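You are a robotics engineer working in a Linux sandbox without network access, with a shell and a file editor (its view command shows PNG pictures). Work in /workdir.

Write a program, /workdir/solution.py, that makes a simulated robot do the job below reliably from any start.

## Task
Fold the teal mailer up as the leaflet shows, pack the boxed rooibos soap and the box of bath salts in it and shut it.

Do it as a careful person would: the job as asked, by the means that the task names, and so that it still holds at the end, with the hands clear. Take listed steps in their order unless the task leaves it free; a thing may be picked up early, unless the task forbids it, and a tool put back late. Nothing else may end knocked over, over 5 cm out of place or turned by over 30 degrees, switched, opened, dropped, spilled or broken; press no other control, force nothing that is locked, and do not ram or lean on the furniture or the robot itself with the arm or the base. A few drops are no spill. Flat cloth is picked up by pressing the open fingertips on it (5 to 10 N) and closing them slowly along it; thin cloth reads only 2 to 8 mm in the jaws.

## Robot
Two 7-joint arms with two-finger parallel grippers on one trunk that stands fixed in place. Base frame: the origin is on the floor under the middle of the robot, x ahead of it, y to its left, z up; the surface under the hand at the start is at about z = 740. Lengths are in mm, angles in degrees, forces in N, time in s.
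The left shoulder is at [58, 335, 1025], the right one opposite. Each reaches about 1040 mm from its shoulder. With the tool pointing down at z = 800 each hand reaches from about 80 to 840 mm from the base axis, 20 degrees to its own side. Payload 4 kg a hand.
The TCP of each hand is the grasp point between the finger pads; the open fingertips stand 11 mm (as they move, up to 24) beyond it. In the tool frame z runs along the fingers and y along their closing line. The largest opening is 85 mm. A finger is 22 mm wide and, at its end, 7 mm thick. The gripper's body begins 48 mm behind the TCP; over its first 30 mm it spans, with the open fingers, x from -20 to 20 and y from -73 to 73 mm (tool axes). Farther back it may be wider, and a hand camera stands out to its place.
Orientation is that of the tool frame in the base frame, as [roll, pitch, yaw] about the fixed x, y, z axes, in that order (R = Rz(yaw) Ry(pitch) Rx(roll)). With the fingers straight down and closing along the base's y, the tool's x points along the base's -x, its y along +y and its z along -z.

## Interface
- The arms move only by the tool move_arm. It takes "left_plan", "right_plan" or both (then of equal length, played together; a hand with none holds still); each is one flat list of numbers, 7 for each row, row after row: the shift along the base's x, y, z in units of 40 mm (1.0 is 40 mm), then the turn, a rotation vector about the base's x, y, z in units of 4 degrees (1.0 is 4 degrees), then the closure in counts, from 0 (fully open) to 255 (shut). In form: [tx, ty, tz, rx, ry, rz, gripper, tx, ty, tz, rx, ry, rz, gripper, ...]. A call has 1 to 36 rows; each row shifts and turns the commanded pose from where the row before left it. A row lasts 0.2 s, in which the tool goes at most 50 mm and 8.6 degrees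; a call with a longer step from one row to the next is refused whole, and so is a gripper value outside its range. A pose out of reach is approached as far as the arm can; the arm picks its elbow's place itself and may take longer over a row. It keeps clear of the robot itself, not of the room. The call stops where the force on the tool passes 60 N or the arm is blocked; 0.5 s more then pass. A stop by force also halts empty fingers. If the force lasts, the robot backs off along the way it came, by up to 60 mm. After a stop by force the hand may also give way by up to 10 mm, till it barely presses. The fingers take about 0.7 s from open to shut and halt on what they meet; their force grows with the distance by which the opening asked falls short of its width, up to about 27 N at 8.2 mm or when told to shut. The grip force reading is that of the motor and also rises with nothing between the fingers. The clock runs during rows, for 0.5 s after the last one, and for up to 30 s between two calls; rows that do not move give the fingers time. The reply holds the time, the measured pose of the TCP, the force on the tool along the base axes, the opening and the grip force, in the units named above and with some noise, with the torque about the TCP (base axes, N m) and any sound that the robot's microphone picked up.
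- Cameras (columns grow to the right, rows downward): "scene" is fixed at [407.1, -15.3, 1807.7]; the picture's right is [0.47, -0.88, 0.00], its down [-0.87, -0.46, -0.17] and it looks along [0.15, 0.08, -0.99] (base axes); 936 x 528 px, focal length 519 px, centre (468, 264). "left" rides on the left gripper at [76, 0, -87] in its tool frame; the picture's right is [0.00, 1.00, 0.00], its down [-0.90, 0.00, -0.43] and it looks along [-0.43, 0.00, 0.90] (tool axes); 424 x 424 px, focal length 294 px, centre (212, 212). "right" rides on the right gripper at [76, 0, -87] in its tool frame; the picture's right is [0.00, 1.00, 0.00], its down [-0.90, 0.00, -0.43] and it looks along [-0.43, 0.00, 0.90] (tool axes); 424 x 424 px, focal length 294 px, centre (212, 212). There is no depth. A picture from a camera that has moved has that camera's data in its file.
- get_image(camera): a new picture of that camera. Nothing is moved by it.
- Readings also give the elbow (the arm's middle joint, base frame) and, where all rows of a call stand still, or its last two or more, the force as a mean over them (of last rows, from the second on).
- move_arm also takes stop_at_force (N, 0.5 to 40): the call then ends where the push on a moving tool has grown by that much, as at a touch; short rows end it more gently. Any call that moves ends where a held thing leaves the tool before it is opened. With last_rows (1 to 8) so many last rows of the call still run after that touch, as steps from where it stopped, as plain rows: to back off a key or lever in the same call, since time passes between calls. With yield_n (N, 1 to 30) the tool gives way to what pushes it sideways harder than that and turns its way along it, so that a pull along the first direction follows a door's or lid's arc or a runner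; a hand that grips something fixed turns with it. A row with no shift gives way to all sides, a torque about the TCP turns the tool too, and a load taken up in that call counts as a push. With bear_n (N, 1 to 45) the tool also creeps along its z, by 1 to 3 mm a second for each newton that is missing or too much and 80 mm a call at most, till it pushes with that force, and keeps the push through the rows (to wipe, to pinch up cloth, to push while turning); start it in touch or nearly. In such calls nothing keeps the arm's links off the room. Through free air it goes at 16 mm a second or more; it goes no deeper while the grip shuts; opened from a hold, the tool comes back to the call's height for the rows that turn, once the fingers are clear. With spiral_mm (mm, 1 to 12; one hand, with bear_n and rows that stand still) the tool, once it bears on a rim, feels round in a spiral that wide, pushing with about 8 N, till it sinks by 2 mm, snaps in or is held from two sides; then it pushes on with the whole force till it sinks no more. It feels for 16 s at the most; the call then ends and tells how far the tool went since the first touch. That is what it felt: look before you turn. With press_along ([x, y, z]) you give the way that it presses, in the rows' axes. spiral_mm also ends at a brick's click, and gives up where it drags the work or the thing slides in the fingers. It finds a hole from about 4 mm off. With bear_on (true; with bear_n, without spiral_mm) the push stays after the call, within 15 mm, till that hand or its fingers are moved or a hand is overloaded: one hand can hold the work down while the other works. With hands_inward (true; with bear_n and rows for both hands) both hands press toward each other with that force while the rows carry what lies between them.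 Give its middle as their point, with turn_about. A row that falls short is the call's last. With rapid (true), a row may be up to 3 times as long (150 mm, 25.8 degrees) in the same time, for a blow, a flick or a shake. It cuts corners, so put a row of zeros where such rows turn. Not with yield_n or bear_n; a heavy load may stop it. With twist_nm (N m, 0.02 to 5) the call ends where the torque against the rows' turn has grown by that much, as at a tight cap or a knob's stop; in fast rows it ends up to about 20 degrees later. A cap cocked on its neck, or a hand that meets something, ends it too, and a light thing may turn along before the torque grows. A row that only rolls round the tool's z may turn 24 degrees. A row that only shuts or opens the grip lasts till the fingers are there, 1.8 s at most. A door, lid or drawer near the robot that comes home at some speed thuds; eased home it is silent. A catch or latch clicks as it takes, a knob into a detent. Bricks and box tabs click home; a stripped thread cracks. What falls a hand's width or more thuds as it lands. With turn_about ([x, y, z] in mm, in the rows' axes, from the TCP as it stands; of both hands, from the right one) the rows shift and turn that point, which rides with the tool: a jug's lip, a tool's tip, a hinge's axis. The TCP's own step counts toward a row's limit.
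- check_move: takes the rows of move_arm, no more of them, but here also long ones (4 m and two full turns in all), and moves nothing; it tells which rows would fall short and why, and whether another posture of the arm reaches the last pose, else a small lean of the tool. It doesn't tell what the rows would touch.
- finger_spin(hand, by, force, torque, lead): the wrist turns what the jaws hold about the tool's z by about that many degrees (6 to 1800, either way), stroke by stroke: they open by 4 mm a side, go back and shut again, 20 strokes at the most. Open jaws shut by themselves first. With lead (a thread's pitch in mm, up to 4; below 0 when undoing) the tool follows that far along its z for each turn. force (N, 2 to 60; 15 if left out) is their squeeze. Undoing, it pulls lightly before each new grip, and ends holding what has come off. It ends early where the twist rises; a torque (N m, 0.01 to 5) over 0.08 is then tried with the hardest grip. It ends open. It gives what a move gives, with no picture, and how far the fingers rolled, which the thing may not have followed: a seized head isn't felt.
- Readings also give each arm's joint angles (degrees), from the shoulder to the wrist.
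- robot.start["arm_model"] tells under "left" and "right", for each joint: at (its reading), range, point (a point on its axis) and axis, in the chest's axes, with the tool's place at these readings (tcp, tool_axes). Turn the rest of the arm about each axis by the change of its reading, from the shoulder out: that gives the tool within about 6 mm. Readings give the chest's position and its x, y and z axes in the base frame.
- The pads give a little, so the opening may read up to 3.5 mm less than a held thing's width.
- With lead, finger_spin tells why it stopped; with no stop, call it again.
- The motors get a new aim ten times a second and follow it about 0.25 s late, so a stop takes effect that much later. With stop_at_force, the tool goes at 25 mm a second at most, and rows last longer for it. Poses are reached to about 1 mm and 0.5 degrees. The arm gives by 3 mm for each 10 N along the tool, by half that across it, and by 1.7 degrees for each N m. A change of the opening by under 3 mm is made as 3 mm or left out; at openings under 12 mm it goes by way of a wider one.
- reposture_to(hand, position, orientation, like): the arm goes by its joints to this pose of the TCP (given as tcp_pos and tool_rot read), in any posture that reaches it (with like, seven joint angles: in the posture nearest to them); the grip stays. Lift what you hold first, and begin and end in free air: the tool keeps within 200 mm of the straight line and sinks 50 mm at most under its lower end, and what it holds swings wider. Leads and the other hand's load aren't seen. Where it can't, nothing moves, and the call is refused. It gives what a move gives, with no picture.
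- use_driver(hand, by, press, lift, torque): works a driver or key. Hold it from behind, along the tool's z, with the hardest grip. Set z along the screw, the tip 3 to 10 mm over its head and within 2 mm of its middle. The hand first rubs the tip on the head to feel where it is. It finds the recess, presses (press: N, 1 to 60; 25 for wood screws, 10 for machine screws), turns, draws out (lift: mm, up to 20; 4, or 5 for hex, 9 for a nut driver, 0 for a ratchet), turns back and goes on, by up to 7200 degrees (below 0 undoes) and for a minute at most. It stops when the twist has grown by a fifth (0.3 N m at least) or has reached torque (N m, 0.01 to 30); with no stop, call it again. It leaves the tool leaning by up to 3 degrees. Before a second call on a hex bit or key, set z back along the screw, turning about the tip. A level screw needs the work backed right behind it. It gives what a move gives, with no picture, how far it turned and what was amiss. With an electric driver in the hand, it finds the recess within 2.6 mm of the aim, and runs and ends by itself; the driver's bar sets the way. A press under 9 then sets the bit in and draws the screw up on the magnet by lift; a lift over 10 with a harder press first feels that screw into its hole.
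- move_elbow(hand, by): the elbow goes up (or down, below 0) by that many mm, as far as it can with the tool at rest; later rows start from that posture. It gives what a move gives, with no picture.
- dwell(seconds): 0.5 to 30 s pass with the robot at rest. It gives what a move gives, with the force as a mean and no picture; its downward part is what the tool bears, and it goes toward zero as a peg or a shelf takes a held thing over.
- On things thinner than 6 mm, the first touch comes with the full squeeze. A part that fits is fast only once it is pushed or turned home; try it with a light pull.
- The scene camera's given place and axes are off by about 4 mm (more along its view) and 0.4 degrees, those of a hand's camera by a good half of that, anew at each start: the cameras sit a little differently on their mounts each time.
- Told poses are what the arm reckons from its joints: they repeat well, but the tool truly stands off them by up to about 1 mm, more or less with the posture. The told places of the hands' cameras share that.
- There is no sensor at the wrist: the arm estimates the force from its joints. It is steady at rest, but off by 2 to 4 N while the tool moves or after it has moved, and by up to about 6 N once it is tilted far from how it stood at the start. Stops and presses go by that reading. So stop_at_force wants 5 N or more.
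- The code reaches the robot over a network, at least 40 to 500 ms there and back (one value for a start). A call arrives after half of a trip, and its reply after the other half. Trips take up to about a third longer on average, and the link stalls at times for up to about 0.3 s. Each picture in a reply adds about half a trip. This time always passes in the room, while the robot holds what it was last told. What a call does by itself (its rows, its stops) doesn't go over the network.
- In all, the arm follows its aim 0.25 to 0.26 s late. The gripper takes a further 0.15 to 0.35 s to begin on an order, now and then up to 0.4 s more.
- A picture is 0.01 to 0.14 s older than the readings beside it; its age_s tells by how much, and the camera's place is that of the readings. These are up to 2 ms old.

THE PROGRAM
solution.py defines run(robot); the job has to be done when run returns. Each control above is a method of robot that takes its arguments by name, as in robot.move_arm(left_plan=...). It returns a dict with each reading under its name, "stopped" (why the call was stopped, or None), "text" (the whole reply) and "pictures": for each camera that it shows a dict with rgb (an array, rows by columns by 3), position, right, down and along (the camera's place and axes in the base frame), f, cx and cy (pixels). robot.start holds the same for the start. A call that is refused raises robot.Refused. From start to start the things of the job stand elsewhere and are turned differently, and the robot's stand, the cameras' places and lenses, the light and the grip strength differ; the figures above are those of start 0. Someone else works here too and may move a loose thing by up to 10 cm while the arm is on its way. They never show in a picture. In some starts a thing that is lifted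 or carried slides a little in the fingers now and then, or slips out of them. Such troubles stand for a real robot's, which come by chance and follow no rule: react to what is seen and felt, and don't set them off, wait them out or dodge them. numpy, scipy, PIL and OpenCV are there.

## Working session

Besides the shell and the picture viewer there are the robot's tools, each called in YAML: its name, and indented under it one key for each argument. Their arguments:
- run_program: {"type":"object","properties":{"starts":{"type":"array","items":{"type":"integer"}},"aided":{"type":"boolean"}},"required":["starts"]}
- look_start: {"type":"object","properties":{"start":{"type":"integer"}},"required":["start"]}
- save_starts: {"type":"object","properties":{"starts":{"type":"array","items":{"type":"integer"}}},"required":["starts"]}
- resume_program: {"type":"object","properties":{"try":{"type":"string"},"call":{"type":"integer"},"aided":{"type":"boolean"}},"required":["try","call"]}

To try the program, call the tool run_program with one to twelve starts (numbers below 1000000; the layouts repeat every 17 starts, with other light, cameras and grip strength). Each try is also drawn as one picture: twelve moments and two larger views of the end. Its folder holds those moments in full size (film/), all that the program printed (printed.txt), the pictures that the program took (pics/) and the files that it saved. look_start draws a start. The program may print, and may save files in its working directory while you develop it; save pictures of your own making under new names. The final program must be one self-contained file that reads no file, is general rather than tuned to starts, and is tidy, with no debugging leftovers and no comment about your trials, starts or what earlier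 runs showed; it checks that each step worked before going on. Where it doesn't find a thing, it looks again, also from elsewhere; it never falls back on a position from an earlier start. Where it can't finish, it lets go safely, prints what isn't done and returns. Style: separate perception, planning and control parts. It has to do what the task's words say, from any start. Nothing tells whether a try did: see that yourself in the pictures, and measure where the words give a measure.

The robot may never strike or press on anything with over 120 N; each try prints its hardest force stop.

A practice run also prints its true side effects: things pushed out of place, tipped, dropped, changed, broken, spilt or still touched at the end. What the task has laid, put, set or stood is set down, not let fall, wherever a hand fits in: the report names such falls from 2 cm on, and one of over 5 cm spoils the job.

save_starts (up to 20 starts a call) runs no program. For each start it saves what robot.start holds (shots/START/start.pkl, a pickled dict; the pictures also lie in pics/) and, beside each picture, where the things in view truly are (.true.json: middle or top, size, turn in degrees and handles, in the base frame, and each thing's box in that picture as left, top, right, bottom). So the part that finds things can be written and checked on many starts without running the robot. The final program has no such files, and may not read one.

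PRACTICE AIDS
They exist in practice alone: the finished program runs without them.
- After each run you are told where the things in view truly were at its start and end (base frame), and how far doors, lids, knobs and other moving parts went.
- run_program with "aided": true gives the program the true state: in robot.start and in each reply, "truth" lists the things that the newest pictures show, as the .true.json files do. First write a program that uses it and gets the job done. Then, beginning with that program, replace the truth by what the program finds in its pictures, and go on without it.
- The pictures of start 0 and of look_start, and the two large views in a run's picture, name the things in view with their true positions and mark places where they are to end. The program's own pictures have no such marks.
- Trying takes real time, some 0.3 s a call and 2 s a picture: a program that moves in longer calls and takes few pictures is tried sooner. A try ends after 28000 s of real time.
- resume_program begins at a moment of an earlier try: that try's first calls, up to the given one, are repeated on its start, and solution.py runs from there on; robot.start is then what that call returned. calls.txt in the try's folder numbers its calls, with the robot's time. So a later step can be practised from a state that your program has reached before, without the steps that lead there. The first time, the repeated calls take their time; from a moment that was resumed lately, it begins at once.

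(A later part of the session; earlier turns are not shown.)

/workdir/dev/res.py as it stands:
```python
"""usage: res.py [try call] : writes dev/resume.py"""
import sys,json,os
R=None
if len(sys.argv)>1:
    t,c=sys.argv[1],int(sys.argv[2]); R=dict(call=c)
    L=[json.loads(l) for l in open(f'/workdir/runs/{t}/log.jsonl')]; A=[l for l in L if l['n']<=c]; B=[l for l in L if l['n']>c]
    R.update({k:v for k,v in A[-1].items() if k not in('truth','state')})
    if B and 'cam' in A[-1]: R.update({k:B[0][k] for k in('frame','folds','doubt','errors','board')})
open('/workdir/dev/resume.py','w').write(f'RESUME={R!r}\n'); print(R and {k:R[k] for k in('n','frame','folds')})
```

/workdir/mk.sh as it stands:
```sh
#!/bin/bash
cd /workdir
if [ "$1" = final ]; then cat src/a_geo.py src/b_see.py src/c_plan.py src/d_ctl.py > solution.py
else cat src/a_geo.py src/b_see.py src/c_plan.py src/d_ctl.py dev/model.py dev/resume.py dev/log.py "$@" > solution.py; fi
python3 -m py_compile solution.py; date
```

```bash
cd /workdir && python3 dev/res.py; ./mk.sh; wc -l src/*.py && cat src/a_geo.py src/c_plan.py
```

```text
None
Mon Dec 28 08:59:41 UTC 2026
   89 src/a_geo.py
  361 src/b_see.py
  477 src/c_plan.py
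  467 src/d_ctl.py
 1394 total
import re
from contextlib import contextmanager, suppress

import cv2
import numpy as np
from scipy.ndimage import distance_transform_edt, map_coordinates
from scipy.spatial.transform import Rotation as Rot

HANDS = ('left', 'right')
SIDE = {'left': -1, 'right': 1}
OTHER = {'left': 'right', 'right': 'left'}
TABLE = 740.0
UP = np.array([0.0, 0.0, 1.0])
SHOULDER = {'left': np.array([58.0, 335.0, 1025.0]), 'right': np.array([58.0, -335.0, 1025.0])}


def sin(a):
    return np.sin(np.radians(a))


def cos(a):
    return np.cos(np.radians(a))


def turn(axis, a):
    return Rot.from_euler(axis, a, degrees=True)


def vec(*x):
    return np.array(x, float)


def tool(side=0.0, fore=0.0, yaw=0.0):
    """Tool attitude in the mailer's axes. The fingers point down and the camera faces the front;
    the hand is rolled by yaw, then leans by side toward +x and by fore toward the front."""
    down = Rot.from_euler('xyz', [180, 0, 180], degrees=True)
    return turn('x', fore) * turn('y', side) * turn('z', yaw + 90) * down


def tip_reach(opening):
    """How far the fingertips stand beyond the TCP."""
    return np.sqrt(57.5 ** 2 - (opening / 2 - 5.7) ** 2) - 33.0


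def tip_extent(attitude, direction):
    """How far the end of the shut fingers reaches from its middle along a direction."""
    d = attitude.inv().apply(direction)
    return 11 * abs(d[0]) + 7 * abs(d[1])


def stretch(hand, pose):
    """The distance from the shoulder to the wrist."""
    return np.linalg.norm(pose[0] - pose[1].apply(310 * UP) - SHOULDER[hand])


class Frame:
    """Axes on the table top; the mailer's have x to its right and y toward its lid."""

    def __init__(self, x, y, yaw):
        self.origin = vec(x, y, TABLE)
        self.yaw = yaw
        self.rot = turn('z', yaw)

    def world(self, p):
        return self.origin + self.rot.apply(np.array(p, float))

    def local(self, p):
        return self.rot.inv().apply(np.array(p, float) - self.origin)

    def moved(self, x, y, yaw):
        return Frame(*self.world((x, y, 0))[:2], self.yaw + yaw)

    def near(self, other, distance, angle):
        return np.linalg.norm(self.origin - other.origin) < distance and abs((self.yaw - other.yaw + 90) % 180 - 90) < angle

    def pose(self, tip, attitude, opening=0.0):
        """The TCP pose that puts the middle of the fingertips at tip."""
        rot = self.rot * attitude
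        return self.world(tip) - rot.apply([0, 0, tip_reach(opening)]), rot, opening

    def touch(self, point, attitude, direction, height=None):
        """The pose in which the shut fingers, going along direction, just touch at point."""
        tip = np.array(point, float) - np.array(direction, float) * tip_extent(attitude, direction)
        if height is not None:
            tip[2] = height + tip_extent(attitude, -UP)
        return self.pose(tip, attitude)


SQUARE = Frame(0, 0, -90)


# ---------------------------------------------------------------- planning

GRIP_OFFSET, GRIP_HEIGHT = 6.0, 6.5


def wait(seconds):
    return 'wait', seconds


def go(paths=(), **more):
    """An order to play a path on either hand or both. A path lists poses, waits and speeds (mm/s)."""
    return 'move', dict(paths, **more)


def elbow_up(hand):
    return 'raise_elbow', dict(hand=hand)


def work_place(board, edge, folding):
    """Where the mailer lies clear of the board and the table's edge, and within easy reach."""
    rim = block_faces(board.origin, board.rot, BOARD)[0]
    if folding:
        x = np.clip(edge + 125, 465, 500)
        return Frame(x, max(190, max(rim[:, 1] + np.where(abs(rim[:, 0] - x + 18) < 42, 274, 250))), -90)
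    return Frame(545, max(130, max(rim[:, 1]) + 135), -90)


class Planner:
    """Lays out the hands' paths for the mailer where it lies. A step yields its orders one by one, so that each is
    worked out from the arms' posture at that moment."""

    def __init__(self, arms):
        self.arms = arms
        self.frame = SQUARE
        self.leans = {}
        self.held = None

    def push(self, hand, pose, force):
        return self.arms.pushing(hand, pose, self.frame.rot.apply(force))

    def shift(self, pose, by):
        return pose[0] + self.frame.rot.apply(by), *pose[1:]

    def above(self, spot, attitude, height):
        return self.frame.touch((*spot, 0), attitude, np.zeros(3), height)

    def press(self, hand, spot, attitude):
        """The path that goes down on the floor of the mailer and holds it to the table."""
        self.held = self.above(spot, attitude, 3)
        return [40, self.held, 60, self.brace(hand, 0, 0)]

    def brace(self, hand, x, y, down=34):
        """The holding hand's aim when it also takes up a push on the mailer."""
        return self.push(hand, self.held, (x, y, -down))

    def felt(self, hand, pose, direction):
        """Correct the mailer's frame by how far from pose it has halted a hand that pushes along direction."""
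        beyond = self.frame.rot.apply(direction) @ (self.arms.measured(hand)[0] - pose[0])
        if abs(beyond) < 6:
            self.frame = self.frame.moved(*beyond * vec(*direction)[:2], 0)

    def unpress(self, height):
        return [60, self.shift(self.held, UP), 220, self.shift(self.held, (height - 3) * UP)]

    def roll_of(self, hand, rot):
        """The hand's roll in the mailer's axes, within the range that its wrist allows."""
        attitude = self.frame.rot.inv() * rot * tool().inv()
        yaw = attitude.as_euler('XYZ', degrees=True)[2] * -SIDE[hand]
        return ((yaw + 40) % 360 - 40) * -SIDE[hand]

    def rolling(self, hand, start, goal):
        """The path that rolls the hand on the spot from pose start to the roll of pose goal."""
        by = self.roll_of(hand, goal[1]) - self.roll_of(hand, start[1])
        return [(start[0], start[1] * turn('z', -by * k / 3), start[2]) for k in (1, 2, 3)] if abs(by) > 40 else []

    def toward(self, hand, goal):
        return [*self.rolling(hand, self.arms.aim[hand], goal), goal]

    def unwind(self, hand):
        """The paths count on the elbow being out and the wrist being wound this way. Call it with the hand well clear."""
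        like = vec(-20, 32, -52, 86, 25, 76, 146)
        if max(abs(like - self.arms.state[hand + '_joint angles'])) > 70:
            yield 'reposture', dict(hand=hand, pose=Frame(500, -240 * SIDE[hand], -90).pose((0, 0, 250), tool(), 85), like=like)

    def stand_aside(self, x, y):
        yield go({hand: [Frame(x, -s * y, -90).pose((0, 0, 240), tool(), 85)] for hand, s in SIDE.items()})

    # The flat blank is slid by a fingertip in each of two opposite inside corners.

    def corner(self, frame, hand, gap, height, force=0):
        (s, t), attitude = self.leans[hand]
        x = s * (149.5 + gap + tip_extent(attitude, vec(1, 0, 0)))
        y = t * (60 + gap + tip_extent(attitude, vec(0, 1, 0)))
        pose = frame.touch((x, y, 0), attitude, np.zeros(3), height)
        return self.arms.pushing(hand, pose, frame.rot.apply(force * vec(-s, -t * 0.7, -0.7)))

    def hover(self):
        F = self.frame
        for hand, s in SIDE.items():
            out = vec(s, -s if F.yaw > -90 else s)
            home = F.local(SHOULDER[hand])[:2] - out * (165, 70)
            for lean in range(0, 44, 4):
                x, y = out * np.clip(out * lean * home / np.linalg.norm(home), -18, 4)
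                self.leans[hand] = out, tool(side=x, fore=-y, yaw=-90 * s)
                if stretch(hand, self.corner(F, hand, 8, 110)) < 712:
                    break
        yield go({h: [self.corner(F, h, 8, 110)] for h in HANDS})

    def turn_to_hover(self):
        yield go(left=self.toward('left', self.above((-120, 10), tool(yaw=90), 110)))

    def drag(self, goal):
        F, corner = self.frame, self.corner
        way = [Frame(*(F.origin + (goal.origin - F.origin) * k)[:2], F.yaw + (goal.yaw - F.yaw) * k) for k in np.linspace(0, 1, 7)]
        yield go({h: [corner(F, h, 8, 15), 40, corner(F, h, 8, -1.5)] for h in HANDS})
        yield go({h: [25, corner(F, h, 0, 0, 3.5), 60] + [corner(f, h, 0, 0, 3.5) for f in way[1:]] for h in HANDS})
        self.frame = goal
        yield go({h: [corner(goal, h, 6, 0), corner(goal, h, 8, 110)] for h in HANDS})

    # A flat panel is pushed at its edge till it rises at its crease; then a finger gets under it and bends it
    # well past its place, since the card springs back.

    def front_wall(self, push):
        x, spot, holder = 30, (14, 25), tool(side=-25, yaw=270)

        def on_wall(a, force=0, lap=12, back=0):
            attitude = tool(side=20 * np.clip((a - 30) / 60, 0, 1) * (lap > 5))
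            out, normal = vec(0, -cos(a), sin(a)), vec(0, sin(a), cos(a))
            point = vec(x, -59 - back, 1.5) + (62.5 if a < 90 else 48) * out - 1.5 * normal
            height = min(46, point[2] - lap) if a < 90 else point[2]
            return self.push('right', self.frame.touch(point, attitude, (0, 1, 0), height), -force * out + min(4, a / 3) * normal)

        yield go(left=self.toward('left', self.above((-60, 25), holder, 90)), right=[self.above((x + 30, -145), tool(), 70)])
        yield elbow_up('left')
        yield go(left=[self.above(spot, holder, 8), *self.press('left', spot, holder)],
                 right=[self.above((x, -140), tool(), 15), 60, self.above((x, -140), tool(), -3), wait(0.6), on_wall(0, 0, 3, 1)])
        yield go(left=[12, self.brace('left', 0, -0.7 * push, 38)], right=[wait(0.2), 15, on_wall(0, push, 3), wait(0.4)])
        self.felt('right', on_wall(0), (0, 1, 0))
        yield go(right=[15, on_wall(0, push, 3), on_wall(3, push, 2),
                        30, *[on_wall(a, push - max(0, a - 24) / 3, 1) for a in range(6, 43, 6)], wait(0.6)])
        yield go(left=[40, self.brace('left', 0, -1)],
                 right=[120, on_wall(38, 0, 2, 3), on_wall(30, 0, 2, 8), on_wall(14, 0, 13, 10), wait(0.2), 70,
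                        *[on_wall(a, max(0, (60 - a) / 10)) for a in range(15, 136, 10)], 30, on_wall(142)])
        yield go(right=[wait(3.6), 100, on_wall(125), self.above((x, -75), tool(side=20), 80), 220, self.above((130, -100), tool(side=10), 100)],
                 left=[wait(4.4), *self.unpress(20), self.above((-120, 10), tool(side=-20, yaw=270), 100)])

    def raise_lid(self):
        F, x, spot, holder = self.frame, -30, (-5, -22), tool(side=24, fore=20)
        worker, behind = tool(fore=9, yaw=25), (x, 313)

        def on_tuck(lid, force, lap):
            bend = lid + min(9, lid * 0.4)
            out = vec(0, cos(bend), sin(bend))
            point = vec(x, 122 + 114.6 * cos(lid), 1.5 + 114.6 * sin(lid)) + 56.4 * out
            point -= lap * (out if bend > 99 else vec(0, -sin(9), 1))
            return self.push('left', F.touch(point, worker, (0, -1, 0), max(0, point[2])), (0, -force, min(1, lid / 5) - 1))

        yield go(right=[self.above((80, -10), holder, 90)], left=self.toward('left', self.above((-130, 10), tool(side=-10, yaw=25), 110)))
        yield elbow_up('left')
        yield go(right=[self.above(spot, holder, 30), self.above(spot, holder, 8)],
                 left=[self.above((-110, 200), worker, 60), self.above(behind, worker, 15), 50, self.above(behind, worker, -2)])
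        yield go(right=[*self.press('right', spot, holder), wait(0.6), 10, self.brace('right', 0, 4)], left=[wait(0.8), 25, on_tuck(0, 10, 2.5)])
        yield go(left=[12, on_tuck(1, 10, 2.5), 30, on_tuck(3, 9, 2.5), 70, *[on_tuck(a, 9 - a / 7, 2.5) for a in range(9, 40, 6)],
                       150, on_tuck(20, -8, 2.5), self.above(behind, worker, 35), self.above(behind, worker, 3)])
        yield go(left=[70, *[on_tuck(a, 6 - a / 10, 18) for a in range(8, 49, 8)],
                       130, *[on_tuck(a, 0, min(32, a - 38)) for a in range(58, 100, 10)], wait(1.2)])

    def back_wall(self, push):
        F, x = self.frame, -30

        def on_wall(a, r, force=0, lift=0):
            attitude = tool(side=-12, fore=-15 - 15 * np.clip((a - 50) / 60, 0, 1), yaw=180)
            out, normal = vec(0, cos(a), sin(a)), vec(0, -sin(a), cos(a))
            point = vec(x, 59, 1.5) + r * out - 1.5 * normal
            height = max(-1, point[2] - (1 if force else 7)) + lift
            return self.push('left', F.touch(point, attitude, (0, -1, 0), height), -force * out + min(3, a / 3) * normal)

        rolled = self.arms.aim['left'][0], F.rot * tool(fore=9, yaw=180), 0
        down = [F.touch((x, y, 0), tool(side=-8, fore=fore, yaw=180), (0, -1, 0), z)
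                for y, z, fore in ((105, 105, -2), (98, 72, -12), (100, 48, -17), (108, 26, -17), (123, 14, -15))]
        yield go(left=[rolled, 120, *down, 60, on_wall(0, 67, lift=5), 20, on_wall(0, 67, lift=-1)])
        yield go(left=[30, on_wall(0, 64.5, push, -1), 12, on_wall(3, 64.5, push), 40, *[on_wall(a, 64.5, push) for a in range(7, 43, 7)],
                       100, on_wall(30, 74), on_wall(15, 76), on_wall(3, 74)],
                 right=[10, self.brace('right', 0, push / 2), wait(2), 40, self.brace('right', 0, 3)])
        yield go(left=[70, on_wall(12, 60), on_wall(28, 53), *[on_wall(a, 48) for a in range(45, 91, 15)]])
        yield go(left=[70, *[on_wall(a, 48) for a in range(105, 136, 15)], 30, on_wall(145, 48)])
        yield go(left=[wait(4), 100, on_wall(120, 48), on_wall(95, 48), self.above((x - 10, 125), tool(side=-20, fore=-20, yaw=180), 30),
                       220, self.above((-185, 125), tool(side=-40, fore=-5, yaw=195), 25)])

    def hands_up(self):
        """Leave the back wall's step so that it can be begun anew."""
        yield go(right=self.unpress(90), left=[self.above((-210, 40), tool(side=-15, yaw=195), 120)])

    def ear(self, hand, end):
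        F, s = self.frame, SIDE[hand]
        t, wall = (1, 72) if end == 'back' else (-1, 78)
        attitude, along, inward = tool(side=50 * s, yaw=-205 * s), vec(0, t * cos(wall), sin(wall)), vec(0, -t * sin(wall), cos(wall))

        def on_ear(a, gap=0):
            out, normal = vec(s * cos(a), 0, 0) + inward * sin(a), vec(-s * sin(a), 0, 0) + inward * cos(a)
            return F.touch(vec(95 * s, 59 * t, 1.5) + 38 * out - (1.5 + gap) * normal + (15 + 4 * sin(a)) * along, attitude, normal)

        yield go({hand: [self.above((185 * s, 90 * t), attitude, 15), on_ear(0, 14), 80, *map(on_ear, range(0, 141, 20)), 40, on_ear(152)]})
        yield go({hand: [wait(3.2), 120, *map(on_ear, (125, 100, 75)), 220, self.above((185 * s, 25 * t), attitude, 15)]})

    def swap(self):
        """The left hand takes over the holding; the right one goes out to its own side."""
        p, rot = self.arms.measured('right')
        out, ready = self.frame.pose((190, -10, 100), self.frame.rot.inv() * rot), self.above((190, -10), tool(side=25, yaw=-190), 95)
        yield go(right=[60, (p + UP, rot, 0), 220, (p + 95 * UP, rot, 0), out, *self.rolling('right', out, ready), ready],
< truncated lines 310-321 >
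...pinched there and stood up, then rolled over the ears till its tabs click home.

    def crease_side(self, hand, push):
        s, holder = SIDE[hand], OTHER[hand]

        def on_end(a, force=0, r=61.5, lift=0):
            lean = -a / 4
            out, normal = vec(s * cos(a), 0, sin(a)), vec(-s * sin(a), 0, cos(a))
            point = vec(168 * s, -3, 1.5 + min(1.5, a / 15)) + r * out - 1.5 * normal
            tip = point + 11 * vec(s * cos(lean), 0, -sin(lean)) - 2 * vec(s * sin(lean), 0, cos(lean))
            tip[2] = max(tip[2], -0.7) + lift
            return self.push(hand, self.frame.pose(tip, tool(side=s * lean, yaw=-270 * s)), -force * out + min(1.5, a / 3) * normal)

        yield go({hand: [on_end(0, r=70, lift=60), on_end(0, r=70, lift=8), 20, on_end(0, r=70, lift=-1.5)]})
        yield go({hand: [25, on_end(0, push, lift=-1.5), wait(0.4)], holder: [wait(0.2), 15, self.brace(holder, s * push / 2, 0)]})
        self.felt(hand, on_end(0), (-s, 0, 0))
        yield go({hand: [12, on_end(0, push, lift=-1.5), on_end(3, push), 45, *[on_end(a, push) for a in range(9, 59, 7)], wait(0.6)]})
        yield go({hand: [100, on_end(45, r=68), on_end(25, r=90)], holder: [15, self.brace(holder, -2 * s, 0)]})

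    def pinched(self, hand, outer, total, opening=0, pull=0, back=0):
        """The hand on the inner wall, with the outer wall raised by outer and the inner one by total."""
        s = SIDE[hand]
        point = vec(98.2, 1.5) + 70 * vec(cos(outer), sin(outer)) + (40 + back) * vec(cos(total), sin(total))
        pose = self.frame.pose((s * point[0], -28, point[1]), tool(side=s * (90 - total), yaw=-180 * s), opening)
        return self.push(hand, pose, pull * vec(s * cos(outer), 0, sin(outer)))

    def beside_end(self, hand, x, z, lean=30, opening=50):
        s = SIDE[hand]
        return self.frame.pose((s * x, -28, z), tool(side=s * lean, yaw=-180 * s), opening)

    def pinch_side(self, hand):
        yield go({hand: [self.beside_end(hand, 255, 60, 10, 20), self.beside_end(hand, 226, 62), 100, self.beside_end(hand, 214, 23),
                         70, self.beside_end(hand, 196, 24), *[self.pinched(hand, 0, 50, w) for w in (30, 14, 0)], wait(0.6)]})

    def unpinch_side(self, hand):
        yield go({hand: [self.beside_end(hand, 196, 32), wait(0.6), self.beside_end(hand, 226, 45), self.beside_end(hand, 250, 80, 0, 0)]})

    def raise_side(self, hand):
        def pinched(*args, **more):
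            return self.pinched(hand, *args, **more)

        yield go({hand: [70, *[pinched(0, a, pull=7) for a in (55, 70, 85, 100)], wait(1)]})
        yield go({hand: [70, *[pinched(a, 105, pull=2) for a in range(12, 85, 12)], wait(1.6)]})
        yield go({hand: [100, pinched(65, 100), pinched(50, 95), pinched(50, 95, 50), wait(0.4), 220, pinched(45, 85, 50, back=45)]})

    def clamp_ears(self):
        """The left hand leaves the floor and draws the front and back walls upright by their ears."""
        attitude = tool(yaw=270)

        def astride(a, force=0, lift=0):
            y, z = 59 + 51 * cos(a) - 42 * sin(a), 1.5 + 51 * sin(a) + 42 * cos(a)
            return self.push('left', self.frame.pose((-99, 0, z + lift), attitude, 2 * (y - 7)), -force * UP)

        p, rot = self.arms.measured('left')
        yield go(left=[60, (p + UP, rot, 0), 220, self.above((-30, -10), attitude, 90), astride(66, lift=25), 60, astride(66, lift=4), wait(0.4)])
        yield go(left=[20, astride(68, 3), astride(74, 4), wait(0.2), astride(80, 5), wait(0.2), astride(86, 6), wait(0.2), astride(92, 12), wait(0.4)])

    def on_side(self, hand, x, z, lean=0, opening=0, press=0, y=25):
        """The hand astride its side wall, with its outer fingertip's inner edge x from the mailer's middle."""
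        s = SIDE[hand]
        attitude = tool(side=s * lean, fore=40, yaw=-180 * s)
        across = attitude.apply((0, 1, 0))
        tip = vec(s * x, y, z) - across * np.sign(across[0]) * s * opening / 2
        return self.push(hand, self.frame.pose(tip, attitude, opening), -press * UP)

    def along_side(self, hand, *items):
        return go({hand: [self.on_side(hand, *item) if isinstance(item, list) else item for item in items]})

    def roll_side(self, hand):
        yield self.along_side(hand, [256, 105, 25, 85], [252, 48, 45, 85], 90, [165, 50, 45, 85], [135, 49, 45, 80])
        yield self.along_side(hand, 70, [115, 50, 45, 68], [101, 52, 40, 55], [100, 53, 25, 47])
        yield self.along_side(hand, 40, [100, 53, 12, 42], [100, 50, 0, 38], [100, 43, 0, 32], [100, 40, 0, 25], [100, 38, 0, 18], [101, 28, 0, 16])
        if hand == 'right':
            yield from self.unclamp_ears()

    def unclamp_ears(self):
        """Let the front and back walls spring out a little, so that the side's top goes down between them."""
        yield go(left=[60, self.frame.pose((-99, 0, 58), tool(yaw=270), 16)])

    def squeeze_side(self, hand):
        yield self.along_side(hand, 60, [101, 28, 0, 16], wait(0.6), 40, [98, 28, 0, 6], wait(0.8))

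    def press_side(self, hand):
        yield self.along_side(hand, 25, [98, 16, 0, 6, 44], wait(0.6))

    def leave_side(self, hand):
        """With the fingers loosened, the palm first presses the side's top flat."""
        yield self.along_side(hand, 60, [98, 16, 0, 6, 25], [102, 16, 0, 15, 25], wait(0.8), 80, [102, 21, 0, 15], [107, 30, 0, 25])

    def off_side(self, hand):
        yield self.along_side(hand, 80, [107, 30, 0, 40], [107, 115, 0, 40], 220, [200, 125, 15, 85])

    def slide(self, goal):
        """The left hand leaves the ears, and the right one slides the mailer to goal by its finished wall."""
        F, up = self.frame, tool(yaw=270)
        yield go(right=[self.on_side('right', 107, 32, 0, 25), self.on_side('right', 95, 32), wait(0.8)],
                 left=[F.pose((-99, -5, 80), up, 16), F.pose((-140, -20, 100), up)])
        self.frame = goal
        yield go(right=[80, self.on_side('right', 95, 32), wait(0.2), self.on_side('right', 107, 32, 0, 25), wait(0.4),
                        150, self.on_side('right', 107, 95, 0, 25, y=-20), 220, goal.pose((350, 0, 200), tool(fore=25, yaw=-180), 44)],
                 left=[goal.pose((-280, -3, 130), up, 85)])
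        yield from self.unwind('right')

    def at_front(self, z, opening):
        return self.frame.pose((14, -59, z), tool(side=18, yaw=-270), opening)

    def pinch_front(self):
        """Pinching the front wall draws the light mailer to the middle of the fingers, and straight."""
        yield go(right=self.toward('right', self.frame.pose((100, -45, 100), tool(side=10, yaw=-200), 44)))
        yield elbow_up('right')
        yield go(right=[self.at_front(100, 44), wait(0.4), 120, *[self.at_front(32, opening) for opening in (44, 30, 16, 0)], wait(0.8)])

    def leave_front(self):
        yield go(right=[self.at_front(32, 24), wait(0.8), 120, self.at_front(95, 24)])

    def clear_hands(self):
        F = self.frame
        yield go(left=[self.on_side('left', 107, 90, 0, 25, y=-15), F.pose((-300, 20, 160), tool(fore=40, yaw=180))],
                 right=[*self.unpress(95), F.pose((200, -20, 130), tool(side=10, yaw=-200))])
        yield 'reposture', dict(hand='left', pose=F.pose((-300, 20, 200), tool(side=-50, yaw=270)), like=(-45, 65, -55, 70, -20, 80, -70))

    # The cartons are taken across their width and laid side by side, across the mailer.

    def look_down(self, spot):
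        yield go(right=self.toward('right', Frame(*spot[:2], -90).pose((0, 0, 200), tool(), 85)))

    def at_carton(self, carton, height, opening):
        """The right hand over a carton, rolled so that its camera keeps off the mailer's lid."""
        def cost(roll):
            camera = self.frame.local(carton.origin + (SQUARE.rot * tool(yaw=roll)).apply((90, 0, 0)))
            return abs(roll) + 300 * (camera[0] < 165 and -10 < camera[1] < 140)

        attitude = tool(yaw=min(np.arange(carton.yaw % 180 - 360, 20, 180), key=lambda roll: cost(roll) + 999 * (roll < -290)))
        spot = carton.origin + (SQUARE.rot * attitude).apply((GRIP_OFFSET, 0, 0))
        return Frame(*spot[:2], -90).pose((0, 0, height), attitude, opening)

    def over_carton(self, carton):
        yield go(right=self.toward('right', self.at_carton(carton, 115, 85)))

    def feel_down(self, carton, opening):
        """Go down beside the carton till the fingertips meet what it lies on."""
        yield go(right=[self.at_carton(carton, 50, opening), 100, self.at_carton(carton, 33, opening)])
        yield go(right=[15, self.at_carton(carton, -4, opening)], stop_at_force=7)

    def grasp(self, carton, height, opening, width):
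        yield go(right=[60, self.at_carton(carton, height, opening), self.at_carton(carton, height, width - 4), wait(0.6)])

    def release(self, carton, height, opening):
        """Open the fingers where they are and lift them off a carton that they have not taken well."""
        yield go(right=[self.at_carton(carton, height, opening), wait(0.6), self.at_carton(carton, 60, opening)])

    def lift_empty(self):
        p, rot, grip = self.arms.aim['right']
        yield go(right=[(p, rot, grip + 8), wait(0.4), 100, (vec(*p[:2], TABLE + 100 + tip_reach(grip)), rot, grip + 8)])

    def bring(self):
        """Carry the carton, low, to the mailer's side."""
        p, rot, grip = self.arms.aim['right']
        lifted, beside = (vec(*p[:2], TABLE + 46 + tip_reach(grip)), rot, grip), self.frame.pose((205, -30, 46), tool(), grip)
        half = (lifted[0] + beside[0]) / 2, rot * turn('z', self.roll_of('right', rot) / 2), grip
        yield go(right=[100, lifted, 180, half, beside], carrying=True)

    def inside(self, x, y, z, opening):
        return self.frame.pose((x, y - GRIP_OFFSET, z), tool(side=-4 * np.sign(x)), opening)

    def over_mailer(self, x, y):
        grip = self.arms.aim['right'][2]
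        yield go(right=[180, self.frame.pose((190, -25, 90), tool(), grip), self.inside(x, y - 11, 90, grip), self.inside(x, y, 84, grip)], carrying=True)

    def lower(self, x, y):
        grip = self.arms.aim['right'][2]
        yield go(right=[self.inside(x, y, 84, grip), 15, self.inside(x, y, 4, grip)], stop_at_force=6, carrying=True)

    def back_out(self, x, y, opening):
        z = self.frame.local(self.arms.tip('right'))[2] + 1.5
        yield go(right=[self.inside(x, y, z, opening), wait(0.6), 100, self.inside(x, y, z + 20, opening), 220, self.inside(x, y, 100, opening)])

    def look_inside(self):
        yield go(right=self.toward('right', self.frame.pose((0, 0, 130), tool(), 85)))

    def leave_mailer(self):
        yield go(right=[self.frame.pose((200, -25, 110), tool(), 85)])

    # One hand holds the upright lid by its tuck flap while the other folds a wing; then the lid is drawn shut.

    def on_lid(self, lid, u, x=0, front=0):
        return vec(x, 60, 64.5) + u * vec(0, cos(lid), sin(lid)) + front * vec(0, -sin(lid), cos(lid))

    def at_tuck(self, hand, bend, opening=0, x=47, press=0):
        s = SIDE[hand]
        tip = self.on_lid(86, 114.6 + 26 * cos(bend), s * x, 26 * sin(bend))
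        return self.push(hand, self.frame.pose(tip, tool(side=85 * s, fore=bend - 4, yaw=-270 * s), opening), -press * UP)

    def at_wing(self, hand, a, out=0):
        s = SIDE[hand]
        x, front = 87.3 + 38 * cos(a) + 1.5 * sin(a) + out, 38 * sin(a) - 1.5 * cos(a) - 6.5 * (a < 90)
        opening = max(20, front + np.interp(a, (100, 150), (22, 1.5))) if a < 150 else front + 1.5
        return self.frame.pose(self.on_lid(86, 72, s * x, front - opening / 2), tool(side=80 * s, fore=-4, yaw=-270 * s), opening)

    def turn_to_tuck(self):
        out = self.frame.pose((190, -40, 150), tool(side=25, yaw=-270), 60)
        yield go(right=[out, self.at_tuck('right', 0, 60, 160)], left=[self.at_wing('left', -35, 70)])

    def pinch_tuck(self, hand, bend, opening):
        yield go({hand: [self.at_tuck(hand, bend, opening, 160), 120, *[self.at_tuck(hand, bend, w) for w in (opening, opening / 2, 0)], wait(0.6)]})

    def unpinch_tuck(self, hand, bend, x):
        return [self.at_tuck(hand, bend), self.at_tuck(hand, bend, 25), wait(0.4), self.at_tuck(hand, bend, 25, x)]

    def leave_tuck(self, hand, bend):
        yield go({hand: self.unpinch_tuck(hand, bend, 160)})

    def bend_tuck(self):
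        yield go(right=[*[self.at_tuck('right', b, press=8) for b in range(0, 97, 8)], wait(0.6)])
        yield go(right=[self.at_tuck('right', b, press=8) for b in range(90, 49, -8)])

    def pass_tuck(self):
        yield go(left=[self.at_tuck('left', 50, press=8)], right=self.unpinch_tuck('right', 50, 180))

    def wing(self, hand):
        def at(*angles):
            return [self.at_wing(hand, a) for a in angles]

        yield go({hand: [self.at_wing(hand, -35, 70), self.at_wing(hand, -35, 8), 70, *at(*range(0, 91, 15))]})
        yield go({hand: [60, *at(105, 120, 130, 140, 150, 160), wait(1.2)]})
        yield go({hand: [wait(2.4), 80, *at(145, 130, 115, 100, 85), 220, self.at_wing(hand, 85, 85)]})

    def behind(self, y, out=0):
        return self.frame.touch((55 + out, y, 45 + out / 2), tool(side=50, fore=-18, yaw=-180), (0, -1, 0))

    def on_top(self, lid, fore, lift=0):
        return self.frame.pose(self.on_lid(lid, 92, 40, -1.5 - lift) - 35 * vec(0, cos(fore), sin(fore)), tool(fore=fore, yaw=90), 70)

    def shut_lid(self):
        F = self.frame

        def on_corner(lid, bend, r=30, slack=0):
            upper = self.on_lid(lid, 86, 40, -1.5)
            lower = self.on_lid(lid, 114.6 + r * cos(bend) + 1.5 * sin(bend), 40, r * sin(bend) - 1.5 * cos(bend))
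            fore = max(np.degrees(np.arctan2(upper[2] - lower[2], upper[1] - lower[1])), -3)
            across = vec(0, cos(fore), sin(fore))
            lower = lower + 6.5 * across * (lid + bend < 175)
            opening = (upper - lower) @ across + slack
            return F.pose(lower + across * opening / 2, tool(fore=fore, yaw=90), opening)

        first, up = on_corner(86, 50, 46, 15), F.pose((-130, 20, 260), tool(side=-45, yaw=270), 25)
        yield go(right=[self.behind(85, 130), self.behind(78), 40, self.behind(59.5)], left=[wait(2), *self.unpinch_tuck('left', 50, 130)])
        yield go(left=[up, *self.rolling('left', up, first), self.shift(first, 45 * UP), 100, self.shift(first, 10 * UP)])
        yield go(left=[50, *[on_corner(*p) for p in ((88, 51, 46, 12), (98, 54, 46, 8), (110, 58, 46, 4), (120, 64, 46, 2), (126, 72, 45),
                                                     (131, 82, 44), (135, 94, 41), (139, 106, 37), (142, 115, 34), (146, 120, 31))], wait(0.6)])
        yield go(left=[50, on_corner(153, 120), on_corner(162, 116, 28)])
        yield go(left=[60, self.on_top(162, 30), self.on_top(170, 20), 30, self.on_top(181.5, 12), wait(1)])
        yield go(left=[60, self.on_top(180, 12, 10), 220, self.on_top(180, 12, 110), F.pose((-230, -40, 150), tool(side=-10, yaw=90), 70)],
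                 right=[wait(1), self.behind(80), self.behind(85, 130)])
```

```bash
cd /workdir && cat src/d_ctl.py
```

```text
# ---------------------------------------------------------------- control

class Trouble(Exception):
    """A step did not work."""


class Blocked(Trouble):
    """A hand was stopped by force."""


class Slipped(Exception):
    """The carton has left the fingers."""


def attempts(complaint, count=3):
    yield from range(count)
    raise Trouble(complaint)


class Arms:
    """Carries out the planner's orders and keeps track of what the arms were told."""

    JOINT_GIVE = np.array([0.72, 0.72, 1.0, 1.0, 2.7, 2.7, 2.7]) * 1e-6

    def __init__(self, robot):
        self.robot = robot
        self.state = robot.start
        self.model = robot.start['arm_model']
        self.aim = {hand: (*self.measured(hand), min(self.opening(hand), 85.0)) for hand in HANDS}
        self.clicks = 0
        self.unsure = set()

    def measured(self, hand):
        return np.array(self.state[hand + '_tcp_pos']), Rot.from_euler('xyz', self.state[hand + '_tool_rot'], degrees=True)

    def opening(self, hand):
        return self.state[hand + '_opening']

    def tip(self, hand):
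        p, rot = self.measured(hand)
        return p + rot.apply(tip_reach(self.opening(hand)) * UP)

    def holds(self, hand):
        return self.opening(hand) > self.aim[hand][2] + 1.3

    def give(self, hand):
        """The fingertip's compliance (mm/N, base axes) in the present posture."""
        model = self.model[hand]
        rot, shift, points, axes = Rot.identity(), np.zeros(3), [], []
        for q, at, point, axis in zip(self.state[hand + '_joint angles'], model['at'], model['point'], model['axis']):
            point, axis = np.array(point), np.array(axis) / np.linalg.norm(axis)
            points.append(rot.apply(point) + shift)
            axes.append(rot.apply(axis))
            step = Rot.from_rotvec(axis * np.radians(q - at))
            shift, rot = shift + rot.apply(point - step.apply(point)), rot * step
        along = self.measured(hand)[1].apply(UP)
        lever = np.cross(axes, rot.apply(model['tcp']) + shift + 24 * along - np.array(points))
        return (lever.T * self.JOINT_GIVE) @ lever + 0.12 * np.eye(3) + 0.24 * np.outer(along, along)

    def pushing(self, hand, pose, force):
        """The aim that makes the fingertip stand at pose while it pushes with a force (base axes).
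        An aim too far beyond the pose would make the arm stop as blocked."""
        beyond = self.give(hand) @ force
        return pose[0] + beyond * min(1, 35 / (np.linalg.norm(beyond) + 1e-9)), *pose[1:]

    def play(self, step):
        for action, arguments in step:
            getattr(self, action)(**arguments)

    def rows(self, hand, path):
        last, speed, rows = self.aim[hand], 220.0, []
        for item in path:
            if np.isscalar(item):
                speed = item
            elif isinstance(item[0], str):
                rows += [last] * round(item[1] / 0.2)
            else:
                step, spin = item[0] - last[0], (item[1] * last[1].inv()).as_rotvec()
                roll = np.linalg.norm(step) < 1e-6 and np.linalg.norm(np.cross(spin, last[1].apply(UP))) < 1e-6
                need = max(np.linalg.norm(step) / (speed * 0.2), np.degrees(np.linalg.norm(spin)) / (23 if roll else 8.4))
                n = max(1, int(np.ceil(need - 1e-3)))
                rows += [(last[0] + step * k / n, Rot.from_rotvec(spin * k / n) * last[1], item[2]) for k in range(1, n + 1)]
                last = item
        return rows

    def move(self, left=None, right=None, carrying=False, **options):
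        rows = {hand: self.rows(hand, path) for hand, path in zip(HANDS, (left, right)) if path}
        count, resting = max(map(len, rows.values())), {hand: [60, self.aim[hand]] for hand in HANDS if hand not in rows}
        for first in range(0, count, 36):
            plans = {hand + '_plan': [] for hand in rows}
            for hand, poses in rows.items():
                for k in range(first, min(first + 36, count)):
                    (p, rot, opening), (was, was_rot, _) = poses[min(k, len(poses) - 1)], self.aim[hand]
                    row = *(p - was) / 40, *np.degrees((rot * was_rot.inv()).as_rotvec()) / 4, round(np.clip(255 - 3 * opening, 0, 255))
                    plans[hand + '_plan'] += map(float, row)
                    self.aim[hand] = p, rot, opening
            self.state = self.robot.move_arm(**plans, **options)
            text, why = self.state['text'], self.state['stopped']
            self.clicks += text.count('click')
            short = re.findall(r'(left|right) hand out of reach.*', text)
            if why or short:
                self.settle(HANDS if why else short)
            if max(map(float, re.findall(r'short by ([\d.]+) mm', text)), default=0) > 12:
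                raise Trouble('a hand cannot reach its place')
            if why and 'left the tool' in why:
                if carrying:
                    raise Slipped
                done = first + int(re.search(r'stopped in row (\d+)', text).group(1))
                return self.move(**resting, **{hand: rows[hand][min(done, len(rows[hand])) - 1:] for hand in rows}, **options)
            if why and 'as was asked' in why:
                return
            if why:
                raise Blocked(why)

    def settle(self, hands):
        """After a stop, the arms aim at about where they are."""
        self.unsure.update(hands)
        for hand in hands:
            self.aim[hand] = *self.measured(hand), self.aim[hand][2]

    def anchor(self):
        """With the hands in free air, make sure again of what they aim at."""
        for hand in sorted(self.unsure):
            self.reposture(hand, self.aim[hand], self.state[hand + '_joint angles'])

    def reposture(self, hand, pose, like):
        self.state = self.robot.reposture_to(hand=hand, position=[float(x) for x in pose[0]], like=[float(q) for q in like],
                                             orientation=[float(a) for a in pose[1].as_euler('xyz', degrees=True)])
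        self.aim[hand] = *pose[:2], self.aim[hand][2]
        self.unsure.discard(hand)

    def raise_elbow(self, hand):
        """Long rolls of the hand swing its elbow toward the other arm; this puts it back."""
        try:
            self.state = self.robot.move_elbow(hand=hand, by=300)
        except self.robot.Refused:
            pass

    def let_go(self):
        """Set down a carton that is still held, open the fingers and lift both hands clear."""
        def lift(hand, by, opening, **options):
            with suppress(Trouble, self.robot.Refused):
                p, rot = self.measured(hand)
                self.move(**{hand: [(p + by * UP, rot, min(85, opening)), wait(0.8)]}, **options)

        self.settle(HANDS)
        if self.holds('right') and self.opening('right') > 35:
            lift('right', -120, self.aim['right'][2], stop_at_force=6)
        for hand in HANDS:
            lift(hand, 1, self.opening(hand) + 16)
        for hand in HANDS:
            lift(hand, 130, self.opening(hand), stop_at_force=15)


class Job:
    """Does the steps in their order, and looks or feels whether each one has worked."""

    def __init__(self, robot):
        self.robot = robot
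        self.arms = Arms(robot)
        self.eyes = Eyes(robot)
        self.plan = Planner(self.arms)
        self.play = self.arms.play
        self.folds = {}
        self.board = self.edge = None

    def stages(self):
        return [('find the blank', self.survey), ('lay the blank straight', self.place_blank),
                ('fold the front wall', self.front_wall), ('fold the back wall', self.back_wall), ('fold the ears', self.ears),
                ('fold the right side', self.right_side), ('fold the left side', self.left_side),
                ('pack the soap', lambda: self.pack('soap', -30)), ('pack the bath salts', lambda: self.pack('salts', 32)),
                ('fold the wings and the tuck flap', self.lid_flaps), ('shut the lid', self.shut)]

    def look(self, *cameras):
        return self.eyes.look(self.arms.state, cameras or CAMERAS)

    def locate(self, views, trusted=True):
        """Bring the mailer's frame up to date, searching for it where it has moved. A trusted frame is known by touch
        and stands unless the pictures clearly differ; they tell little about the y of upright walls."""
        frame, share = fit_mailer(views, self.plan.frame, self.folds, (8, 8, 3), self.eyes.doubt)
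        if share < 0.6:
            other, better = fit_mailer(views, find_mailer(views[0], frame, self.folds), self.folds, (10, 10, 4), self.eyes.doubt)
            if better > share + 0.15:
                frame, share = other, better
        known = self.plan.frame
        x, y, _ = known.local(frame.origin)
        if trusted and abs(y) < (9 if 'right top' in self.folds else 5) and abs(frame.yaw - known.yaw) < 1.5:
            frame = known.moved(x * (abs(x) > 2), 0, 0)
        if share > 0.4:
            self.plan.frame = frame

    def centre(self, trusted):
        for _ in attempts('the front wall is not where it is seen'):
            self.locate(self.look(), trusted)
            self.play(self.plan.pinch_front())
            found, wall = self.arms.holds('right'), self.plan.frame.local(self.arms.tip('right'))[1]
            self.play(self.plan.leave_front())
            if found:
                self.plan.frame = self.plan.frame.moved(0, wall + 59, 0)
                return
            self.play(self.plan.leave_mailer())
            trusted = False

    def stands(self, folds, *cameras):
        """Look whether these folds have kept about these angles. Returns those that have not."""
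        views = self.look('scene', *cameras)
        self.folds.update(folds)
        low = {name: fold_seen(views, self.plan.frame, self.folds, name, 0.65 * angle) for name, angle in folds.items()}
        low = {name: angle for name, angle in low.items() if angle is not None}
        self.folds.update(low)
        self.locate(views)
        return low

    @contextmanager
    def guarded(self, holder=None):
        """Where force stops a hand, take both hands off the mailer, find it anew and hold it down again."""
        try:
            yield
        except Blocked:
            self.arms.let_go()
            self.arms.anchor()
            self.locate(self.look(), trusted=False)
            if holder:
                self.play(self.plan.hold(holder))

    def survey(self):
        views = self.eyes.views(self.robot.start['pictures'], self.arms.state)
        for hand in HANDS:
            self.play(self.plan.unwind(hand))
        for aside in None, (420, 330), (520, 170):
            if aside:
                self.play(self.plan.stand_aside(*aside))
                views = self.look()
            blank, self.board, self.edge = find_blank(views), find_board(views), table_edge(views)
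            if blank and self.board:
                self.plan.frame = fit_mailer(views, blank, {}, (20, 20, 6))[0]
                return
        raise Trouble('the blank or the board is not in sight')

    def blank_seen(self):
        views = self.look()
        blank = find_blank(views)
        return views, fit_mailer(views, blank or self.plan.frame, {}, (20, 20, 6))[0]

    def place_blank(self):
        goal = work_place(self.board, self.edge, True)
        for _ in attempts('the blank does not come to lie straight', 5):
            with self.guarded():
                self.play(self.plan.hover())
                expected, self.plan.frame = self.plan.frame, self.blank_seen()[1]
                if not self.plan.frame.near(expected, 25, 8):
                    continue
                self.play(self.plan.drag(goal))
                views, self.plan.frame = self.blank_seen()
                if self.plan.frame.near(goal, 8, 2):
                    self.plan.frame = self.eyes.calibrate(views, goal, {}, (1.5, 2, 0.8))
                    return

    def front_wall(self):
        for k in attempts('the front wall does not stay up', 5):
            if not self.plan.frame.near(work_place(self.board, self.edge, True), 25, 6):
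                self.play(self.plan.turn_to_hover())
                self.place_blank()
            with self.guarded():
                self.play(self.plan.front_wall(21 + 2 * k))
                if not self.stands({'front': 76}, 'right'):
                    self.plan.frame = self.eyes.calibrate(self.look(), self.plan.frame, self.folds, (1.5, 0.7, 0.3))
                    return

    def back_wall(self):
        for k in attempts('the back wall does not stay up', 4):
            with self.guarded():
                self.play(self.plan.raise_lid())
                self.play(self.plan.back_wall(16 + 3 * k))
                if not self.stands({'back': 72}, 'left'):
                    return
                self.play(self.plan.hands_up())

    def ears(self):
        self.folds.update(front=73, back=67, lid=0)
        for hand in HANDS:
            if hand == 'right':
                self.play(self.plan.swap())
            todo = [f'{hand} back ear', f'{hand} front ear']
            for _ in attempts('an ear does not stay folded'):
                for ear in todo:
                    self.play(self.plan.ear(hand, ear.split()[1]))
                todo = list(self.stands(dict.fromkeys(todo, 84), hand))
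                if not todo:
                    break

    def raise_side(self, hand):
        for k in attempts(f'the {hand} side does not come up', 4):
            with self.guarded(OTHER[hand]):
                self.play(self.plan.crease_side(hand, 17 + 3 * k))
                self.play(self.plan.pinch_side(hand))
                if self.arms.holds(hand):
                    self.play(self.plan.raise_side(hand))
                    self.folds[hand + ' inner'] = 39
                    if not self.stands({hand + ' outer': 42}, hand):
                        return
                self.play(self.plan.unpinch_side(hand))

    def clicks_home(self, hand):
        """Squeeze the rolled side and press it down, as long as both of its walls are between the fingers."""
        clicks = self.arms.clicks
        for _ in range(4):
            self.play(self.plan.squeeze_side(hand))
            if self.arms.opening(hand) < 8:
                break
            with suppress(Blocked):
                self.play(self.plan.press_side(hand))
            if self.arms.clicks > clicks:
                break
        return self.arms.clicks > clicks

    def lock_side(self, hand):
        for _ in attempts(f'the {hand} side does not click home'):
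            if hand == 'right':
                self.play(self.plan.clamp_ears())
            self.play(self.plan.roll_side(hand))
            if self.clicks_home(hand):
                break
            self.play(self.plan.off_side(hand))
            self.locate(self.look(), trusted=False)
        self.play(self.plan.leave_side(hand))
        self.folds.update({'front': 90, 'back': 90, 'lid': -5, **{f'{hand} {part}': 90 for part in ('outer', 'top', 'inner', 'front ear', 'back ear')}})

    def right_side(self):
        self.raise_side('right')
        self.lock_side('right')

    def left_side(self):
        self.play(self.plan.slide(work_place(self.board, self.edge, False)))
        self.arms.anchor()
        self.centre(trusted=False)
        self.play(self.plan.hold('right'))
        self.raise_side('left')
        self.lock_side('left')
        self.play(self.plan.clear_hands())
        self.arms.anchor()

    def find(self, name):
        """Find a carton outside the mailer and hover over it."""
        middle = self.board.origin
        places = middle, (middle + self.plan.frame.origin) / 2, middle + (110, -60, 0), middle + (-90, -60, 0)
        allowed = (np.linalg.norm(GRID - middle[:2], axis=2) < 380) & (GRID[..., 0] > self.edge) & ~footprint(self.plan.frame)
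        for place in places:
            self.play(self.plan.look_down(place))
            carton = find_carton(self.look('right'), name, allowed)
            for _ in range(3):
                if not carton:
                    break
                self.play(self.plan.over_carton(carton))
                views = self.look('right')
                expected, carton = carton, find_carton(views, name, allowed)
                if carton and carton.near(expected, 20, 15):
                    return max((fit_carton(views, name, carton, foot) for foot in (BOARD[2], 0)), key=lambda fit: fit[1])[0]
        raise Trouble(f'the {name} carton is not in sight')

    def slid(self, name):
        """How far the held carton sits off its place along its length, or None where that is not seen."""
        rot = self.arms.measured('right')[1] * turn('y', 180)
        x, share = fit_held(self.look('right')[0], name, self.arms.tip('right') + rot.apply((GRIP_OFFSET, 0, -GRIP_HEIGHT)), rot)
        return x[0] if share > 0.55 else None

    def pick(self, name):
        """Grasp a carton. Later attempts open the fingers less, in case something lies close beside it."""
        width = CARTONS[name][1][1]
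        for k in attempts(f'the {name} carton cannot be grasped', 5):
            carton, opening = self.find(name), width + max(8, 22 - 5 * k)
            self.play(self.plan.feel_down(carton, opening))
            height = self.arms.tip('right')[2] - TABLE + 0.5 + GRIP_HEIGHT
            if height < BOARD[2] + GRIP_HEIGHT + 6:
                self.play(self.plan.grasp(carton, height, opening, width))
                if self.arms.holds('right') and self.arms.opening('right') < width + 4:
                    slid = self.slid(name)
                    if k > 1 or slid is not None and abs(slid) < 7:
                        return
            self.play(self.plan.release(carton, height, opening))

    def carry(self, step):
        self.play(step)
        if not self.arms.holds('right'):
            raise Slipped

    def put(self, name, x):
        self.carry(self.plan.bring())
        self.locate(self.look())
        y = 4.0
        for _ in attempts(f'the {name} carton does not go into the mailer'):
            self.carry(self.plan.over_mailer(x, y))
            slid = self.slid(name) or 0
            y = 4.0 - slid * (abs(slid) > 3)
            self.carry(self.plan.lower(x, y))
            if self.arms.tip('right')[2] - TABLE < 45:
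                break
            self.carry(self.plan.back_out(x, y, self.arms.aim['right'][2]))
            self.locate(self.look(), trusted=False)
        self.play(self.plan.back_out(x, y, CARTONS[name][1][1] + 4))

    def lies_inside(self, name):
        self.play(self.plan.look_inside())
        return find_carton(self.look('right'), name, footprint(self.plan.frame)) is not None

    def pack(self, name, x):
        for _ in attempts(f'the {name} carton keeps slipping', 4):
            self.pick(name)
            try:
                self.put(name, x)
                inside = True
            except Slipped:
                self.play(self.plan.lift_empty())
                inside = self.lies_inside(name)
            self.play(self.plan.leave_mailer())
            self.arms.anchor()
            if inside:
                return

    def pinch_tuck(self, hand, bend, opening):
        for _ in attempts('the tuck flap cannot be pinched'):
            self.play(self.plan.pinch_tuck(hand, bend, opening))
            if self.arms.holds(hand):
                return
            self.play(self.plan.leave_tuck(hand, bend))
            self.locate(self.look())

    def wing(self, hand):
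        for _ in attempts(f'the {hand} wing does not stay folded'):
            self.play(self.plan.wing(hand))
            if not self.stands({hand + ' wing': 92}, hand):
                return

    def lid_flaps(self):
        self.centre(trusted=True)
        self.play(self.plan.turn_to_tuck())
        self.pinch_tuck('right', 0, 60)
        self.play(self.plan.bend_tuck())
        self.folds['tuck'] = 50
        self.wing('left')
        self.pinch_tuck('left', 50, 26)
        self.play(self.plan.pass_tuck())
        self.wing('right')

    def shut(self):
        self.play(self.plan.shut_lid())
        self.folds.update(tuck=91, lid=89)
        views = self.look()
        self.locate(views, trusted=False)
        if fold_seen(views, self.plan.frame, self.folds, 'lid', 84) is not None:
            raise Trouble('the lid does not stay shut')


def run(robot):
    job = Job(robot)
    stages = job.stages()
    try:
        while stages:
            stages[0][1]()
            stages.pop(0)
    except (Trouble, robot.Refused) as why:
        job.arms.let_go()
        print(f'Stopped: {why}. Not done: {", ".join(name for name, _ in stages)}.')
    else:
        print('The mailer is folded, packed and shut.')
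```

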